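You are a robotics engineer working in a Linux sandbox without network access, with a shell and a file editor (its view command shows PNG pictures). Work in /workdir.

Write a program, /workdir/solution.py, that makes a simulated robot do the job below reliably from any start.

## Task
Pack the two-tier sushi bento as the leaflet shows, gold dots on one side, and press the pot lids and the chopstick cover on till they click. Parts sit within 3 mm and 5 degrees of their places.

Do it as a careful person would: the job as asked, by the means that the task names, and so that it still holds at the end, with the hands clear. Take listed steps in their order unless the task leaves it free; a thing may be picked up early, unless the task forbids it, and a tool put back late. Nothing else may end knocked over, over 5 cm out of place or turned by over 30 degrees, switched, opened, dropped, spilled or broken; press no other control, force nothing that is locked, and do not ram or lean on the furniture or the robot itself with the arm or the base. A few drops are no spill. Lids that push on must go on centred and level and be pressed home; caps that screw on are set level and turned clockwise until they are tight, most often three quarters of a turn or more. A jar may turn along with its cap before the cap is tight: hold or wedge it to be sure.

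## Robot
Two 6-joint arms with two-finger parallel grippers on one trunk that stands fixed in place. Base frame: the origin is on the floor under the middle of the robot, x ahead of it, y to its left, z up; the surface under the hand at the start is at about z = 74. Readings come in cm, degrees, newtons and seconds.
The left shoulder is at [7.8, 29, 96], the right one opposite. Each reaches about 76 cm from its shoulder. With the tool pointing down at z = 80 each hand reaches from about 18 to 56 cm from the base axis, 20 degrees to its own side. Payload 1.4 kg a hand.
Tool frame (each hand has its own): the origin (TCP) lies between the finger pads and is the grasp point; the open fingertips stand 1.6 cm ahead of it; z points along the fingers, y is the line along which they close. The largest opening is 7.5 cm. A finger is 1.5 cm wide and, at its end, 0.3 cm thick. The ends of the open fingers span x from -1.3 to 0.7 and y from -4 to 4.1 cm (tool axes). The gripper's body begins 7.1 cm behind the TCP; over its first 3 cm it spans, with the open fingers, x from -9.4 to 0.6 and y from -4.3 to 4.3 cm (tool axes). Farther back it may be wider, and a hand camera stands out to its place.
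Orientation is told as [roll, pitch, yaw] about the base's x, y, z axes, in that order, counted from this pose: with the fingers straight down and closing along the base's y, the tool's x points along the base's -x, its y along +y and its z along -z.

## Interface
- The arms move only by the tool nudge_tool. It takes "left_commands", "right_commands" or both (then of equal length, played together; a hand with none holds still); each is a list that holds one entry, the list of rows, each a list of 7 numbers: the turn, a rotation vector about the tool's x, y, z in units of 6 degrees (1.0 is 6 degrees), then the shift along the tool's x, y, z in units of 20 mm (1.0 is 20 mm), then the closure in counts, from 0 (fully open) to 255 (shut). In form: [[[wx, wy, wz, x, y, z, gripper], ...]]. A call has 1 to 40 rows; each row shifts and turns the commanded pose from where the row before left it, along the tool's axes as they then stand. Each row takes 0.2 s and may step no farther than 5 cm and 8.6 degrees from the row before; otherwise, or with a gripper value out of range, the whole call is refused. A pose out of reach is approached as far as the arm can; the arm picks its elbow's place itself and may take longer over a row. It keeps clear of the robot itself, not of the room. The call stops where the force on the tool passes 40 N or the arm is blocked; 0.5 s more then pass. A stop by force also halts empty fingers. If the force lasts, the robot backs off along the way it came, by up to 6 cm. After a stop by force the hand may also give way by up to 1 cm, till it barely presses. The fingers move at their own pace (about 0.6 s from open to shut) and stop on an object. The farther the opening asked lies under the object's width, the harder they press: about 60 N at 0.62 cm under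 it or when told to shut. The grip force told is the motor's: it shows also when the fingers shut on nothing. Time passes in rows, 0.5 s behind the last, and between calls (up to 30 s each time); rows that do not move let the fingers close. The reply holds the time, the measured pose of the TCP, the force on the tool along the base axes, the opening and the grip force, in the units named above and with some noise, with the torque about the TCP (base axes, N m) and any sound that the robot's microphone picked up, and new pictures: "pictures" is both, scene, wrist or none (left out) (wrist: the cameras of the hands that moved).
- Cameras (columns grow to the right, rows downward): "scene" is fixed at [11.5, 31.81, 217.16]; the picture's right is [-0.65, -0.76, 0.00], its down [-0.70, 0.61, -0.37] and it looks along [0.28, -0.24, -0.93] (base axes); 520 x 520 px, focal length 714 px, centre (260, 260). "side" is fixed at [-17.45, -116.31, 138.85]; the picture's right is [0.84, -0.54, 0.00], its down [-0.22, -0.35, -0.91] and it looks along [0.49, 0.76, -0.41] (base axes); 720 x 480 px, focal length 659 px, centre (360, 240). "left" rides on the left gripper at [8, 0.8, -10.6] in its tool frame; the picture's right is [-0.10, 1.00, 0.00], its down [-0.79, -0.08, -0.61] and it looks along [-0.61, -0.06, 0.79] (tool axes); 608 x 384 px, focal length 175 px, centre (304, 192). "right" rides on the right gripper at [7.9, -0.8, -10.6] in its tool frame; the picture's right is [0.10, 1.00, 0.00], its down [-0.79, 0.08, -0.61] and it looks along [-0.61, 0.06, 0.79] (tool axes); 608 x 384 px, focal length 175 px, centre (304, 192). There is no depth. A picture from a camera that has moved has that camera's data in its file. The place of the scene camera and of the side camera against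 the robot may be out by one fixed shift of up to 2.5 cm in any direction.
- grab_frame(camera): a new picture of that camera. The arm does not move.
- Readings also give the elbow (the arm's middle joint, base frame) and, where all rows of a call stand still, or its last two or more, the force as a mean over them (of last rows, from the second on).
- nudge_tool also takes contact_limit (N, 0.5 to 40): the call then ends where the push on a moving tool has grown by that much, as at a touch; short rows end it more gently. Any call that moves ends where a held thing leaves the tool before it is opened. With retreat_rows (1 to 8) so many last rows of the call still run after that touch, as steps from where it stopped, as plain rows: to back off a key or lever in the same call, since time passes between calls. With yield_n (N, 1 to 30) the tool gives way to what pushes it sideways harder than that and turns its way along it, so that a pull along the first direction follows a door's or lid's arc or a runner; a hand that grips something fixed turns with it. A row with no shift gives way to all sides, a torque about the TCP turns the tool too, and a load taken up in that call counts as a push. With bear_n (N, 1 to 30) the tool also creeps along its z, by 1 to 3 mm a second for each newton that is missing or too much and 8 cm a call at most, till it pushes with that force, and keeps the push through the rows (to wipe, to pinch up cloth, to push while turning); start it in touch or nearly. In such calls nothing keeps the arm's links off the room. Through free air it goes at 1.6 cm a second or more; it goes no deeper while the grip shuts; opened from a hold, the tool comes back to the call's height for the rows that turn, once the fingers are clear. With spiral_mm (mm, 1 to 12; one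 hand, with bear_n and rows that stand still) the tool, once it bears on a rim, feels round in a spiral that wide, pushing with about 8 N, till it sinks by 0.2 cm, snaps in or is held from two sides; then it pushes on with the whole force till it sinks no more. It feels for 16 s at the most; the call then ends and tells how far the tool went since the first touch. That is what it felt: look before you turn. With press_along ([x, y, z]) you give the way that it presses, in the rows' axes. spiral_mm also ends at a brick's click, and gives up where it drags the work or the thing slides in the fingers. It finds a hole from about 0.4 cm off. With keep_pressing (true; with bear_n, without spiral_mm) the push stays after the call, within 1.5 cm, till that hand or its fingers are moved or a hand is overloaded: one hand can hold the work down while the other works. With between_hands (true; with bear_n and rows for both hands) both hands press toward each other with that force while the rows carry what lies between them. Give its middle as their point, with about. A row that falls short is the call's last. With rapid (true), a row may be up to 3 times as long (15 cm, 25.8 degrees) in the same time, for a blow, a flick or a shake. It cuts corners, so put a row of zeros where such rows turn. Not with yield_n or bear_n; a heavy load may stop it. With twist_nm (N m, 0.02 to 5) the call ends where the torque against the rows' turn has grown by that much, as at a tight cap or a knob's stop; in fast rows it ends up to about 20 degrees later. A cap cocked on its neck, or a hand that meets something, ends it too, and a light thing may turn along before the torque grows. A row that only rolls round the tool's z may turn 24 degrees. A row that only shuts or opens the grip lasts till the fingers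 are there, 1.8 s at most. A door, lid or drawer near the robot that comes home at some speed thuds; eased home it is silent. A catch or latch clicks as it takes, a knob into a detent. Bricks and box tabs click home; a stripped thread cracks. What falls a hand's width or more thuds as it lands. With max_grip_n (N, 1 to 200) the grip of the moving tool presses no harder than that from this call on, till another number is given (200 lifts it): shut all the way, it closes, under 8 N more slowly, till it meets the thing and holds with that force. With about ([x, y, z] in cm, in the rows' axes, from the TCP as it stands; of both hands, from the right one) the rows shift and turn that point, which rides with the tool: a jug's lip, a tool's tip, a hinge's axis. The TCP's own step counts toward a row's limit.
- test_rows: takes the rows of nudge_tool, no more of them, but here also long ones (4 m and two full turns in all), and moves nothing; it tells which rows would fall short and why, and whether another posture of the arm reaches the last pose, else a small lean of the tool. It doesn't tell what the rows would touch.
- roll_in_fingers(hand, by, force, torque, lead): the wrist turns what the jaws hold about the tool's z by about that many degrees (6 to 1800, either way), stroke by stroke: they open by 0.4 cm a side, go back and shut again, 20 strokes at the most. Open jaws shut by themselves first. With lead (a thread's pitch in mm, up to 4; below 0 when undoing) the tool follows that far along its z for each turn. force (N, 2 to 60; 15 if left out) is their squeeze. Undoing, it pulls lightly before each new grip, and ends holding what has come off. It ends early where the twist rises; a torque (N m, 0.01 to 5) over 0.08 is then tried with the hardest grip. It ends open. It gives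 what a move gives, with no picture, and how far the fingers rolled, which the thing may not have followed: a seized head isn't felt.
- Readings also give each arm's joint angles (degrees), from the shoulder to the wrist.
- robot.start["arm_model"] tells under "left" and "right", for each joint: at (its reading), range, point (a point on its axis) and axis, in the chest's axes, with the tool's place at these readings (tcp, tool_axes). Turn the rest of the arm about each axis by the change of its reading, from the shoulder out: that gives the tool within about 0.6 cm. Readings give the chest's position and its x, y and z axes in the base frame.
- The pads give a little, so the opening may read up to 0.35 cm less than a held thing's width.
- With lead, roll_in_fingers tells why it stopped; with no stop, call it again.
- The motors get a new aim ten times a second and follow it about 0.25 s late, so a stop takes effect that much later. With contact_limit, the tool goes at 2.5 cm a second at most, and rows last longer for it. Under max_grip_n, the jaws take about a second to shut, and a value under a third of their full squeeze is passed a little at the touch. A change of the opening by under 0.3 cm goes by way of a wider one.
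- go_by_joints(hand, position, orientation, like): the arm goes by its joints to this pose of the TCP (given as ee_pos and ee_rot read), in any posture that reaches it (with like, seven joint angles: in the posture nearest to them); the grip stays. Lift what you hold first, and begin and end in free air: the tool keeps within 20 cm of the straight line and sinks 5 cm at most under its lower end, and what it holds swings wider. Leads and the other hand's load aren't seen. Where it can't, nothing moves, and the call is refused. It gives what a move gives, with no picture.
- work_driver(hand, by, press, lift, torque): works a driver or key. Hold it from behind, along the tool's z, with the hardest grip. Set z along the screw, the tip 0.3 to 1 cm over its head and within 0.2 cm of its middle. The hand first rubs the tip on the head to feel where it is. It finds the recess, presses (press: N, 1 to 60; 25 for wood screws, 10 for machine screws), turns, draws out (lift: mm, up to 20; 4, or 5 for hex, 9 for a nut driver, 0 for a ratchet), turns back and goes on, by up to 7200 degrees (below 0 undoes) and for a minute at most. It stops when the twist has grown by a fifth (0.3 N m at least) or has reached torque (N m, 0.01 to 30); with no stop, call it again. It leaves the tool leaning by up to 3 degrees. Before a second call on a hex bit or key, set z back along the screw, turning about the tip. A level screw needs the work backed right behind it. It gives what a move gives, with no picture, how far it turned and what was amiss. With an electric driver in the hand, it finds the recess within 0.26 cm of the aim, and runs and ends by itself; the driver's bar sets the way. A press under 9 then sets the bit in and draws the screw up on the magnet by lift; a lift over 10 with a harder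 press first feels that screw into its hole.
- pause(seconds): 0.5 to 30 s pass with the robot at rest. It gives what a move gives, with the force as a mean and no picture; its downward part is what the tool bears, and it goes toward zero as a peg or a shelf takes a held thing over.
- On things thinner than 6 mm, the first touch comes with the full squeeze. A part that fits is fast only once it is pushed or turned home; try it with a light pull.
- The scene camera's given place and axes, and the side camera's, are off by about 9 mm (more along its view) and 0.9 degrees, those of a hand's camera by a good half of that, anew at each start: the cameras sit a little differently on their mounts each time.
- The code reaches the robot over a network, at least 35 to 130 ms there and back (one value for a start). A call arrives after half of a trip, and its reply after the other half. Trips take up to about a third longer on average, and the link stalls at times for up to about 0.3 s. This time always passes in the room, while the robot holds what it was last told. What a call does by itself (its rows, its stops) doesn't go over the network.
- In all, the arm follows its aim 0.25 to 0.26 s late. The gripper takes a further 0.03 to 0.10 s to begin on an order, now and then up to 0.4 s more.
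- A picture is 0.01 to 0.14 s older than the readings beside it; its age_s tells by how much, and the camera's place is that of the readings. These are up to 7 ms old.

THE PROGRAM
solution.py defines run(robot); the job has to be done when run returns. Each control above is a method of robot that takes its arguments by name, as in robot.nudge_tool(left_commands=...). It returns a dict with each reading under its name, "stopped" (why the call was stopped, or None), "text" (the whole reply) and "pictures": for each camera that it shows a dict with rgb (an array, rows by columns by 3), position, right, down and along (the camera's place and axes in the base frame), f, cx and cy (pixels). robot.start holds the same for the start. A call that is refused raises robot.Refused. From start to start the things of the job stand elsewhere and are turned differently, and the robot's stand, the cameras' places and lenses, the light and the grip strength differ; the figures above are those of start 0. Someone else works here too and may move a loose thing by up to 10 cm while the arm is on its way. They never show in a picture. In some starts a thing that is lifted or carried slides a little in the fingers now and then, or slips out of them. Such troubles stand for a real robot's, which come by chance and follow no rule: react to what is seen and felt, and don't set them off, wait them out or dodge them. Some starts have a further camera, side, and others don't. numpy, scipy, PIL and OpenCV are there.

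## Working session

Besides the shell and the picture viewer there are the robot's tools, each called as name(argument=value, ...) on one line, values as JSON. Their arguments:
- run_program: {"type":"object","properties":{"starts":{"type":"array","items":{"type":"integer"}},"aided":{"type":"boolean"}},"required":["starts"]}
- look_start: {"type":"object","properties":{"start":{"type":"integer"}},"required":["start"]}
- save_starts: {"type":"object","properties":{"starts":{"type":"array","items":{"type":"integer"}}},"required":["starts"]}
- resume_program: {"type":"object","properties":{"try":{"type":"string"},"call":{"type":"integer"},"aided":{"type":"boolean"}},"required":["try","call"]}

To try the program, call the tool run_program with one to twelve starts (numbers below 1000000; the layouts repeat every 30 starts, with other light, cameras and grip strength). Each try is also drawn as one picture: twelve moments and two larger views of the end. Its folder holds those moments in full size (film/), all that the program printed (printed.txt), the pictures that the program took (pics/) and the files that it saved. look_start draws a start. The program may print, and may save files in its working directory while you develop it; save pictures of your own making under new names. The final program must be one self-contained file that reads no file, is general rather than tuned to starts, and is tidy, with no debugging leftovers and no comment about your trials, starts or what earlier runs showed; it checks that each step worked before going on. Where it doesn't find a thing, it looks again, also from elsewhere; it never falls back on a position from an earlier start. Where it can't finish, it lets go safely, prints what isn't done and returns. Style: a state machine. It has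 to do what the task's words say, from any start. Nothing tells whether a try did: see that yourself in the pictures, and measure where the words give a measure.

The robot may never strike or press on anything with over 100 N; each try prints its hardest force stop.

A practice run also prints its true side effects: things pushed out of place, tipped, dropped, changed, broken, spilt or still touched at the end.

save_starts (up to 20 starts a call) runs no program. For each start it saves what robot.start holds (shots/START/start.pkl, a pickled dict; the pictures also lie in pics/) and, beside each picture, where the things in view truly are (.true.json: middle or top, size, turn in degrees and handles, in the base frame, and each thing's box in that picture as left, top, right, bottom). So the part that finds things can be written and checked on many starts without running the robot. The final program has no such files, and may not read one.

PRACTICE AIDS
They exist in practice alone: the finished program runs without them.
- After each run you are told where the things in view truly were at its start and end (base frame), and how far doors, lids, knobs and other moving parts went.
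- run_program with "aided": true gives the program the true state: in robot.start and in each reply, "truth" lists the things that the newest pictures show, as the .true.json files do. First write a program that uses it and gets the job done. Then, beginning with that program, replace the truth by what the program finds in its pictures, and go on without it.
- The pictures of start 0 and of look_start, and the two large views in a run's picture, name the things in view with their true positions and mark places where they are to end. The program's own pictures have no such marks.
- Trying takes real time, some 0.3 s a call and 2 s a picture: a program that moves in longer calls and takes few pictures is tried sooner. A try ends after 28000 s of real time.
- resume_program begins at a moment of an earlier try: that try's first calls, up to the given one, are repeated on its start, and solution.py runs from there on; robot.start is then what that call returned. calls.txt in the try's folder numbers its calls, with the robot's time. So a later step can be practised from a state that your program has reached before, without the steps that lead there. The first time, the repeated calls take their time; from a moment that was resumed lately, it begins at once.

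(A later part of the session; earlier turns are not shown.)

```bash
cd /workdir && cp -r m bak/m_0845 && wc -l m/*.py && cat m/h_task.py
```

```text
   245 m/a_geometry.py
   231 m/b_parts.py
   294 m/c_vision.py
   256 m/d_world.py
   222 m/e_arm.py
   161 m/f_sight.py
   499 m/g_space.py
   535 m/h_task.py
  2443 total


# -------------------------------------------------------------------------------------- the job

# A step puts a part of some kind on its seat in the frame of the host, maybe through a gate: a close fit that begins
# at some height over the seat and has play in two of x, y and yaw. A part with a push is pressed on till it clicks.
Step = namedtuple('Step', 'kind host seat gate push', defaults=(None, 0.0))
Gate = namedtuple('Gate', 'height play')
# A move takes a part to a seat; with no host, that is a free spot from where another move can take it on.
Move = namedtuple('Move', 'cost arm grasp host seat')

UPPER_FLOOR = FOOT + FLOOR
SLOT, RIM, RING = Gate(2.8, (0, 0.12, 1.0)), Gate(FOOT, (0.1, 0.1, 0)), Gate(0.5, (0.15, 0.15, 0))
STEPS = [
    *(Step(DIVIDER, BLACK_TIER, upright(x, 0, FLOOR, 90), SLOT) for x in (SLOT_X, -SLOT_X)),
    *(Step(MAKI[filling], BLACK_TIER, shift(x, y, FLOOR))
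      for filling, x in (('carrot', -CELL_X), ('avocado', 0), ('cabbage', CELL_X)) for y in (ROW_Y, -ROW_Y)),
    Step(RED_TIER, BLACK_TIER, shift(z=TIER_HEIGHT - FOOT), RIM),
    Step(DIVIDER, RED_TIER, upright(SLOT_X, 0, UPPER_FLOOR, 90), SLOT),
    Step(CHILLI_POT, RED_TIER, shift(CELL_X, ROW_Y, UPPER_FLOOR), RING),
    Step(PEANUT_POT, RED_TIER, shift(CELL_X, -ROW_Y, UPPER_FLOOR), RING),
    *(Step(POT_LID, pot, shift(z=1.6), Gate(0.6, (0.12, 0.12, 0)), 25) for pot in (CHILLI_POT, PEANUT_POT)),
    Step(ROLL, RED_TIER, shift(-6.3, 0, UPPER_FLOOR)),
    Step(BALL, RED_TIER, shift(-0.6, 0, UPPER_FLOOR)),
    Step(LID, RED_TIER, shift(z=TIER_HEIGHT), RIM),
    *(Step(CHOPSTICK, LID, shift(0, y, CRADLE_BED), Gate(0.9, (0, 0.2, 1.5))) for y in (CRADLE_Y, -CRADLE_Y)),
    Step(COVER, LID, shift(z=PLATE_TOP), Gate(1.5, (0.15, 0.15, 0)), 34),
]
KINDS = [step.kind for step in STEPS]
NUDGES = np.array([(0, 0), (0, 0), (1, 0), (-1, 0), (0, 1), (0, -1), (1, 1), (-1, -1), (1, -1), (-1, 1)])
# How a divider may stand beside its seat, clear of walls and ribs.
ASKEW = [upright(0, 1.5, 0, yaw) for yaw in (30, -30)]
PATIENCE = 8


class State(Enum):
    SURVEY = auto()
    CHOOSE = auto()
    SEARCH = auto()
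    LOCATE = auto()
    PLAN = auto()
    DRAW_NEARER = auto()
    APPROACH = auto()
    GRASP = auto()
    CARRY = auto()
    STAND_ASKEW = auto()
    TURN_ACROSS = auto()
    SET_DOWN = auto()
    LAY_ASIDE = auto()
    RELEASE = auto()
    PRESS = auto()
    CHECK = auto()
    INSPECT = auto()
    RECOVER = auto()
    PUT_BACK = auto()
    FINISH = auto()
    DONE = auto()


class Job:
    """The state machine. Each state is a method that returns the next state."""

    def __init__(self, robot):
        self.robot, self.space = robot, Workspace(robot)
        self.model = self.space.model
        self.placed, self.uncovered = [None] * len(STEPS), []
        self.troubles, self.redone, self.dragged = [[] for _ in STEPS], [0] * len(STEPS), [0] * len(STEPS)
        self.index, self.part, self.move, self.origin, self.clicks = 0, None, None, None, 0
        self.spots, self.target = [], None

    def run(self, state):
        while state is not State.DONE:
            state = checkpoint(self, state)  #D
            try:
                state = getattr(self, state.name.lower())()
            except (Trouble, self.robot.Refused, np.linalg.LinAlgError) as trouble:
                log('TROUBLE', trouble)  #D
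                state = self.after(state, trouble)
        if not all(self.placed):
            print('Not done:', ', '.join(step.kind.name for step, part in zip(STEPS, self.placed) if not part))
            print('Because', self.troubles[self.index][-1])

    def after(self, state, trouble):
        """The state that follows some trouble."""
        self.troubles[self.index].append(str(trouble))
        if self.target and state in (State.DRAW_NEARER, State.APPROACH, State.GRASP):
            self.space.bad_poses.append(self.target)
        if not self.given_up():
            return State.SURVEY if state is State.SURVEY else State.RECOVER
        if state is State.FINISH:
            return State.DONE
        return State.PUT_BACK if state is not State.PUT_BACK and self.move and self.move.arm.held else State.FINISH

    def given_up(self):
        return len(self.troubles[self.index]) > PATIENCE or self.redone[self.index] > 4

    @property
    def step(self):
        return STEPS[self.index]

    def parts(self, kind):
        return [part for part in self.model.parts if part.kind is kind]

    def seat(self, step):
        return self.parts(step.host)[0].world() @ step.seat

    def goal(self, offset=np.eye(4)):
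        """Where the present move is to leave the part, or a pose that lies so from there."""
        return nearest_turn(self.part.kind.period, self.move.host.world() @ self.move.seat @ offset, self.part.world())

    def askew(self):
        return min(ASKEW, key=lambda offset: miss(self.part.world(), self.goal(offset))[2])

    def grip(self):
        """Where the tool has to be to grasp the part."""
        grasp = self.move.grasp.reaching()
        return nearest_turn(self.part.kind.period, grasp.basis(self.part), self.move.arm.pose() @ inverse(grasp.pose)) @ grasp.pose

    def holding(self):
        """Whether the fingers stand as wide as the part."""
        return max(self.move.grasp.width - 0.6, 0.1) < self.move.arm.width < self.move.grasp.width + 0.6

    def sits(self, index, within):
        """Measures by sight whether the part of a step sits in its place."""
        step, part = STEPS[index], self.placed[index]
        host = self.parts(step.host)[0]
        if not (self.space.oversee if host.kind.mark and not part.kind.large else self.space.identify)(part, host):
            return False
        seat = nearest_turn(part.kind.period, self.seat(step), part.world())
        log('CHECK', part, step_of(inverse(seat) @ part.world()) * [1, 1, 1, 57, 57, 57])  #D
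        above, lean = (0.3, 1.5) if part.kind.large else (0.8, 12) if part.kind is DIVIDER else (0.35, 6)
        if abs(miss(part.world(), seat)[1]) > above or lean_of(part.world()) > lean:
            return False
        self.model.lay_flat(part, host, step.seat)
        aside, _, turned = miss(part.world(), nearest_turn(part.kind.period, self.seat(step), part.world()))
        log('  flat', step_of(inverse(self.seat(step)) @ part.world())[:2], '%.2f %.1f' % (aside, turned))  #D
        compare(self.space, [part, host])  #D
        return aside < (0.6 if part.kind is DIVIDER else 0.45 if step.gate else within) and turned < 18 * within

    def undo(self, index):
        """Marks a step as still to be done."""
        self.index, self.placed[index] = index, None
        self.redone[index] += 1
        if self.given_up():
            raise Trouble(f'the {self.step.kind.name} does not stay in its place')

    # States

    def survey(self):
        """Finds everything from above, and learns the errors of arms and cameras."""
        space = self.space
        space.look_from_above()
        self.model.parts.clear()
        space.find(LEAFLET, 1, [space.scene])
        dark = space.add(BLACK_TIER, min(space.candidates(LID, [space.scene], 2), key=lambda hit: abs(hit.y)))
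        space.calibrate(space.right, dark, (BLACK_TIER, LID))
        space.register(dark)
        self.model.parts[:] = [dark]
        space.find(LEAFLET, 1, [space.scene])
        for kind in (LID if dark.kind is BLACK_TIER else BLACK_TIER, RED_TIER, COVER):
            for part in space.find(kind, 1, [space.scene] + space.recent):
                space.register(part)
        space.complete(KINDS)
        snap(space, space.scene, space.overhead, [], [])  #D
        space.calibrate(space.left, dark, (dark.kind,))
        if not any(map(space.identify, self.parts(BLACK_TIER))):
            raise Trouble('the black tier is not to be found')
        space.chart()
        return State.CHOOSE

    def choose(self):
        """Takes up the first step that is not done, with the part for it that lies nearest to its seat."""
        if all(self.placed):
            return State.FINISH
        self.index = self.placed.index(None)
        if self.step.kind.large and self.uncovered:
            return State.INSPECT
        loose = [part for part in self.parts(self.step.kind) if part not in self.placed]
        if not loose:
            return State.SEARCH
        self.part = min(loose, key=lambda part: miss(part.world(), self.seat(self.step))[0])
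        return State.LOCATE

    def search(self):
        """Looks all over the table for a part that is not where it was."""
        self.part = self.space.seek(self.step.kind)
        if not self.part:
            raise Trouble(f'the {self.step.kind.name} is not to be found')
        return State.PLAN

    def locate(self):
        if not self.space.confirm(self.part):
            raise Trouble(f'the {self.part} is not where it was')
        return State.PLAN

    def plan(self):
        """Chooses the arm and the grasp, and a spot to set the part down on the way if one move will not do."""
        space, part, seat = self.space, self.part, self.seat(self.step)
        self.spots, self.target = [], None
        moves, detour = [], 20 if part.kind is DIVIDER else 8 if part.kind.large else 2.5
        for arm in space.arms:
            cost, grasp = space.best_grasp(arm, part, None, seat, True)
            moves.append(Move(cost, arm, grasp, self.parts(self.step.host)[0], self.step.seat))
        self.move = min(moves, key=lambda move: move.cost)
        if self.move.cost > detour + 1.5:
            for spot in space.free_spots(part, seat):
                onward = detour + min(space.best_grasp(arm, part, spot, seat, True, self.move.cost + 5)[0] for arm in space.arms)
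                self.spots += [spot] if np.isfinite(onward) else []
                for arm in space.arms:
                    cost, grasp = space.best_grasp(arm, part, None, spot, False, self.move.cost - onward)
                    if cost + onward < self.move.cost:
                        self.move = Move(cost + onward, arm, grasp, None, spot)
        if self.move.grasp is None:
            return State.DRAW_NEARER
        log('move', part, self.move.arm.side, '%.1f' % self.move.cost, self.move.host, step_of(self.move.grasp.pose @ DOWN) * [1, 1, 1, 57, 57, 57])  #D
        return State.APPROACH

    def draw_nearer(self):
        """Drags a part to where it is easy to grasp, with the shut fingers on its top."""
        space, part = self.space, self.part
        arm, start = space.nearest_arm(part.world()[:3, 3]), part.world()
        self.dragged[self.index] += 1
        if self.dragged[self.index] > PATIENCE:
            raise Trouble(f'the {part} is out of reach')
        tools = space.drag_plan(arm, part)
        log('drag', len(tools), arm.tool.angles_for(tools[0]), (tools[0] - start)[:3, 3], (tools[-1] - tools[0])[:3, 3])  #D
        self.target = arm.side, tools[0]
        space.lift(arm)
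        arm.shut(20)
        space.travel(arm, space.hover(arm, tools[0]))
        for height in (1.5, -1.0):
            if space.look(arm, part)[0] is False or miss(part.world(), start)[0] > 2:
                raise Trouble(f'the {part} is not where it was')
            tool = shift(*(part.world() - start)[:3, 3]) @ tools[0]
            arm.settle(shift(z=miss(arm.pose(), tool)[1]) @ tool, 0.2, 0.5)
            arm.descend(tool, height, 0.4)
        if miss(arm.pose(), tool)[1] > 0.8:
            raise Trouble(f'the fingers do not come down on the {part}')
        offset, lag = shift(*(arm.pose() - tools[0])[:3, 3]), 0
        for tool in tools[1:]:
            before, expected = arm.pose(), part.world()
            arm.stroke(offset @ tool, 5 if part.kind.large else 3)
            expected = part.pose = shift(*(arm.pose() - before)[:2, 3]) @ expected
            self.model.loosen(part, spread(0.3, 0, 0, 2))
            seen = space.look(arm, part)[0]
            lag += miss(part.world(), expected)[0]
            log('  dragged', (arm.pose() - tool)[:3, 3], (part.world() - expected)[:3, 3], arm.reply[arm.side + '_force'])  #D
            if seen is False or lag > part.kind.radius / 2 + 0.2:
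                break
        arm.ease()
        arm.rise(2.5)
        if not part.kind.large:
            space.look_from_above()
            space.spot(part, 3)
        if not space.confirm(part) or miss(part.world(), start)[0] < 0.3:
            raise Trouble(f'the {part} does not come nearer')
        return State.PLAN

    def approach(self):
        """Brings the open fingers about the part; where one of them is lower, it comes down well clear of the part."""
        space, part, (_, arm, grasp, _, _) = self.space, self.part, self.move
        planned = space.effort(arm, part, grasp.basis(part), grasp.reaching(), 1.6)[1]
        if planned is None:
            raise Trouble(f'the {part} is out of reach')
        self.target, closing = (arm.side, planned), planned[:3, 1]
        clear = shift(*-1.3 * closing[:2] * closing[2])
        arm.opening = min(grasp.width + 1.6, WIDEST)
        space.travel(arm, space.hover(arm, clear @ planned))
        for height in (min(part.kind.height, 2.5) + 0.3, 0):
            if not space.look(arm, part)[0] or miss(self.grip(), planned)[0] > 2.5:
                raise Trouble(f'the {part} is not where it was')
            arm.settle(shift(z=miss(arm.pose(), self.grip())[1]) @ clear @ self.grip(), 0.15, 1.0)
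            arm.descend(clear @ self.grip(), height)
            if miss(arm.pose(), self.grip())[1] > height + 0.5 + abs(closing[2]):
                raise Trouble(f'the fingers met something on their way to the {part}')
        return State.GRASP

    def grasp(self):
        """Shuts the fingers, lifts the part a little and makes sure that it has come along."""
        space, part, (_, arm, grasp, _, _) = self.space, self.part, self.move
        space.look(arm, part)
        if not arm.settle(self.grip(), 0.08, 0.15):
            arm.slide(self.grip())
        arm.shut(part.kind.squeeze)
        log('width', arm.width, grasp.width, arm.reply[arm.side + '_gripper_force'], step_of(inverse(self.grip()) @ arm.pose()) * [1, 1, 1, 57, 57, 57])  #D
        if not self.holding():
            raise Trouble(f'the fingers missed the {part}')
        space.take_hold(arm, part, grasp)
        self.origin = arm.pose()
        arm.rise(2.0)
        seen = space.look(arm, part)[0]
        if (seen is False and grasp.width < 1) or not self.holding():
            raise Trouble(f'the {part} has not come along')
        log('in hand', step_of(part.pose @ grasp.pose) * [1, 1, 1, 57, 57, 57])  #D
        return State.CARRY if self.move.host else State.LAY_ASIDE

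    def lower_at(self, tool):
        """Sets the held part down on the table with the tool at this pose; tells whether its way was free."""
        space, arm = self.space, self.move.arm
        space.travel(arm, space.hover(arm, tool, 2))
        arm.settle(shift(z=miss(arm.pose(), tool)[1]) @ tool, 0.2, 0.5)
        arm.descend(tool, -1.5, 0.5)
        if not self.holding():
            raise Trouble(f'the {self.part} is not in the hand')
        return miss(arm.pose(), tool)[1] < 1.1

    def lay_aside(self):
        """Sets the part down on the chosen spot or, if it meets something there, on another free one."""
        space, part, (_, arm, grasp, _, chosen) = self.space, self.part, self.move
        for spot in [chosen] + self.spots:
            tool = space.effort(arm, part, spot, grasp, 0.8)[1]
            if tool is not None and all(math.dist(spot[:2, 3], bad) > 3 for bad in space.bad_spots):
                if self.lower_at(tool):
                    space.let_go(arm, None)
                    return State.LOCATE
                space.bad_spots.append(spot[:2, 3])
        raise Trouble(f'there is no room to set the {part} down')

    def carry(self):
        """Takes the part over its seat; a large one stays high, so that it does not hide its host."""
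        space, part, (_, arm, grasp, host, seat) = self.space, self.part, self.move
        stops = ASKEW if part.kind is DIVIDER else [np.eye(4)]
        for held in (grasp._replace(pose=inverse(part.pose)), grasp):
            efforts = [space.effort(arm, part, host.world() @ seat @ stop, held, 0.8) for stop in stops]
            tool = min(efforts, key=lambda effort: effort[0])[1]
            if tool is not None:
                space.travel(arm, space.hover(arm, tool, 7 if part.kind.large else 2))
                return State.STAND_ASKEW if part.kind is DIVIDER else State.SET_DOWN
        raise Trouble(f'the {part} cannot be set down as it is held')

    def watch(self, offset=np.eye(4)):
        """Looks at the held part and its host, and tells how far the part is from its goal."""
        seen = self.space.look(self.move.arm, self.part, self.move.host)
        if not self.holding():
            raise Trouble(f'the {self.part} is not in the hand')
        if seen[1] is False:
            raise Trouble(f'the {self.move.host} is not where it was')
        return miss(self.part.world(), self.goal(offset))

    def align(self, offset, height, within):
        """Brings the held part to this height over its seat, by sight; tells whether it got there."""
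        arm, part = self.move.arm, self.part
        for _ in range(5):
            aside, above, turned = self.watch(offset)
            tool = self.goal(offset) @ inverse(part.pose)
            log('  align %.2f: %.2f %.2f %.1f' % (height, aside, above, turned))  #D
            error, low = aside + turned * DEG * part.kind.radius / 3, above < height + 0.3
            if error < within and low:
                break
            if error > 0.3 and not low:
                arm.settle(shift(z=above) @ tool, 0.15, 0.5)
            if not arm.descend(tool, height if above < height + 4 else height + 2):
                return False
            if above < height + 4 and not arm.settle(shift(z=height) @ tool, within * 0.6, 0.15):
                return False
            if error < 2 * within and low:
                break
        return True

    def stand_askew(self):
        """The camera sees a held divider end on, and so cannot tell how it lies in the fingers. It is
        therefore stood askew on the floor of its tier, and gripped afresh there."""
        part, (_, arm, grasp, host, seat), askew = self.part, self.move, self.askew()
        for along in (0, 0.9, -0.9):
            offset = askew @ shift(along)
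            if self.align(offset, 5.2, 0.3):
                arm.descend(self.goal(offset) @ inverse(part.pose), 0.2, 0.8)
            if self.watch()[1] < 2:
                break
            arm.rise(1.5)
        else:
            raise Trouble(f'the {part} does not go into the {host}')
        nominal = self.goal(offset) @ grasp.pose
        arm.open(0.9)
        arm.descend(shift(z=-miss(arm.pose(), nominal)[1]) @ arm.pose(), 0.3)
        arm.shut(part.kind.squeeze)
        self.model.loosen(part, spread(0.05, 1.0, 5, 0) + [0.5, 0, 0, 0, 0, 0])
        self.model.lay_flat(part, host, seat)
        compare(self.space, [part, host])  #D
        return State.TURN_ACROSS

    def turn_across(self):
        """Lifts a divider over the ribs, but not over the rim, and turns it square to the walls. If it
        has then pushed the tier, it stands against a wall, and its seat is taken to lie a little way back."""
        part, arm, askew = self.part, self.move.arm, step_of(self.askew())
        for share in (1, 0.5, 0):
            tool = self.goal(pose_of(askew * share)) @ inverse(part.pose)
            arm.settle(shift(z=SLOT.height + 0.5) @ tool, 0.2, 0.2)
            self.watch()
        along = (inverse(self.move.host.world() @ self.move.seat) @ part.world())[0, 3]
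        log('  across', along)  #D
        self.move = self.move._replace(seat=self.move.seat @ shift(along + np.clip(along, -0.15, 0.15)))
        return State.SET_DOWN

    def enter(self, gate):
        """Lowers the held part through a close fit; where it meets an edge it is lifted and tried a little aside.
        A large part hides its host, so it is left on the edge, where both can be seen before it is taken up again."""
        arm, part = self.move.arm, self.part
        play = np.diag(np.r_[gate.play[:2], 0, 0, 0, gate.play[2] * DEG])
        nudges = NUDGES[:2 if part.kind.large and not self.redone[self.index] else None] @ play[play.any(1)]
        deep = gate.height - 0.25 if self.step.push else max(gate.height / 2 + 0.03, gate.height - 0.8)
        for tries, nudge in enumerate(map(pose_of, nudges), 1):
            if self.align(nudge, gate.height + (0.5 if part.kind.radius > 6 else 0.35), 0.1):
                tool = self.goal(nudge) @ inverse(part.pose)
                if arm.descend(tool, gate.height - 0.2, 0.3) or part.kind is not DIVIDER:
                    arm.descend(tool, -1.0)
            if self.step.push and arm.clicks == self.clicks:
                arm.push(place(part.pose, part.kind.height * UP[None])[0], 10, gate.height + 0.3)
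            height = self.watch()[1]
            log('  seated?', nudges[tries - 1][[0, 1, 5]] * [1, 1, 57], step_of(inverse(self.goal()) @ part.world()) * [1, 1, 1, 57, 57, 57], arm.clicks - self.clicks)  #D
            if height < deep or (self.step.push and arm.clicks > self.clicks):
                return
            if part.kind.large and tries == len(nudges) and height < gate.height + 0.5:
                return
            if part.kind is not DIVIDER:
                arm.rise(max(gate.height - height, 0) + 1.0)
        raise Trouble(f'the {part} does not go in')

    def set_down(self):
        """Lowers the part onto its seat. One that has no close fit there is then slid to its exact place."""
        (_, arm, _, host, seat), part = self.move, self.part
        self.clicks = arm.clicks
        if self.step.gate:
            self.enter(self.step.gate)
            return State.RELEASE
        if self.align(np.eye(4), 0.35, 0.1):
            arm.descend(self.goal() @ inverse(part.pose), -1.0, 0.4)
        height = self.watch()[1]
        log('  seated?', step_of(inverse(self.goal()) @ part.world()) * [1, 1, 1, 57, 57, 57])  #D
        if height > 0.45:
            raise Trouble(f'the {part} meets something on its way down')
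        self.model.lay_flat(part, host, seat)
        for _ in range(3):
            aside, _, turned = miss(part.world(), self.goal())
            log('  shove %.2f %.1f' % (aside, turned))  #D
            if aside < 0.1 and turned < 2:
                break
            arm.settle(shift(z=0.05) @ self.goal() @ inverse(part.pose), 0.06, 0.1)
            self.watch()
        return State.RELEASE

    def release(self):
        arm = self.move.arm
        self.space.let_go(arm, self.move.host)
        return State.PRESS if self.step.push and arm.clicks == self.clicks else State.CHECK

    def press(self):
        """Presses the part home with the shut fingers."""
        space, part, arm = self.space, self.part, self.move.arm
        seen = space.identify(part, self.move.host)
        log('before press', step_of(inverse(self.goal()) @ part.world()) * [1, 1, 1, 57, 57, 57])  #D
        if not seen or miss(part.world(), self.goal())[0] > 0.35:
            return State.CHECK
        for x in (0, 7, -7) if part.kind.large else (0,):
            top = np.array([[x, 0, part.kind.height]])
            tool = space.poke(arm, place(part.world(), top)[0])
            arm.shut(20)
            space.travel(arm, space.hover(arm, tool, 2))
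            space.look(arm, self.move.host, part)
            tool = space.poke(arm, place(part.world(), top)[0])
            arm.descend(tool, 0.5)
            arm.settle(shift(z=0.5) @ tool, 0.1, 0.2)
            arm.descend(tool, -1.0, 0.4)
            arm.push(FINGERTIP * UP, self.step.push, 1.5)
            log('pressed', miss(arm.pose(), tool), arm.clicks - self.clicks)  #D
            arm.rise(2.0)
            if arm.clicks > self.clicks:
                break
        return State.CHECK

    def check(self):
        """Accepts the step if its part has clicked, or sits well."""
        self.placed[self.index] = self.part
        if self.step.push:
            self.sits(self.index, 0.27)  #D
            if self.move.arm.clicks == self.clicks:
                self.undo(self.index)
        elif self.sits(self.index, 0.2 if self.redone[self.index] < 2 else 0.27):
            self.uncovered += [] if self.step.gate else [self.index]
        else:
            self.undo(self.index)
        return State.CHOOSE

    def inspect(self):
        """Makes sure that the parts have stayed in their places, before they are covered."""
        while self.uncovered:
            index = self.uncovered[-1]
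            well = self.sits(index, 0.27)
            self.uncovered.pop()
            if not well:
                self.undo(index)
                break
        return State.CHOOSE

    def recover(self):
        """Gets the hands clear, and finds out what has moved."""
        space, arm = self.space, self.move and self.move.arm
        if arm and arm.held and not self.holding():
            seat = self.seat(self.step)
            inside = self.parts(BLACK_TIER)[0].kind.hull.distance(
                place(inverse(self.parts(BLACK_TIER)[0].world()), arm.held.world()[None, :3, 3]) * [1, 1, 0], 1) < 0.5
            space.drop(arm, seat[2, 3] if inside else rest_height(self.part.kind), spread(1.5, 0.5, 8, 15))
            arm.open(self.move.grasp.width + 0.8)
            if space.confirm(self.part):
                return State.PLAN
        elif arm and not arm.held and not arm.opening:
            arm.open(arm.width + 1.0)
        again = len(self.troubles[self.index]) % 3 == 0 and self.step.kind is not DIVIDER
        if arm and arm.held and (self.step.kind.large or again or not self.move.host):
            return State.PUT_BACK
        space.refresh(KINDS)
        if arm and arm.held:
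            if not space.identify(self.move.host):
                raise Trouble(f'the {self.move.host} is not to be found')
            return State.CARRY
        return State.CHOOSE

    def put_back(self):
        """Lays the held part down where it was taken from."""
        self.lower_at(self.origin)
        self.space.let_go(self.move.arm, None)
        return State.FINISH if self.given_up() else State.LOCATE

    def finish(self):
        """Takes the hands clear; what one still holds is first lowered till it rests."""
        for arm in self.space.arms:
            if arm.held:
                arm.descend(arm.pose(), TABLE - arm.held.world()[2, 3] - 0.5)
                self.space.let_go(arm, None)
            self.space.park(arm)
        return State.DONE


def run(robot):
    Job(robot).run(State.SURVEY)
```

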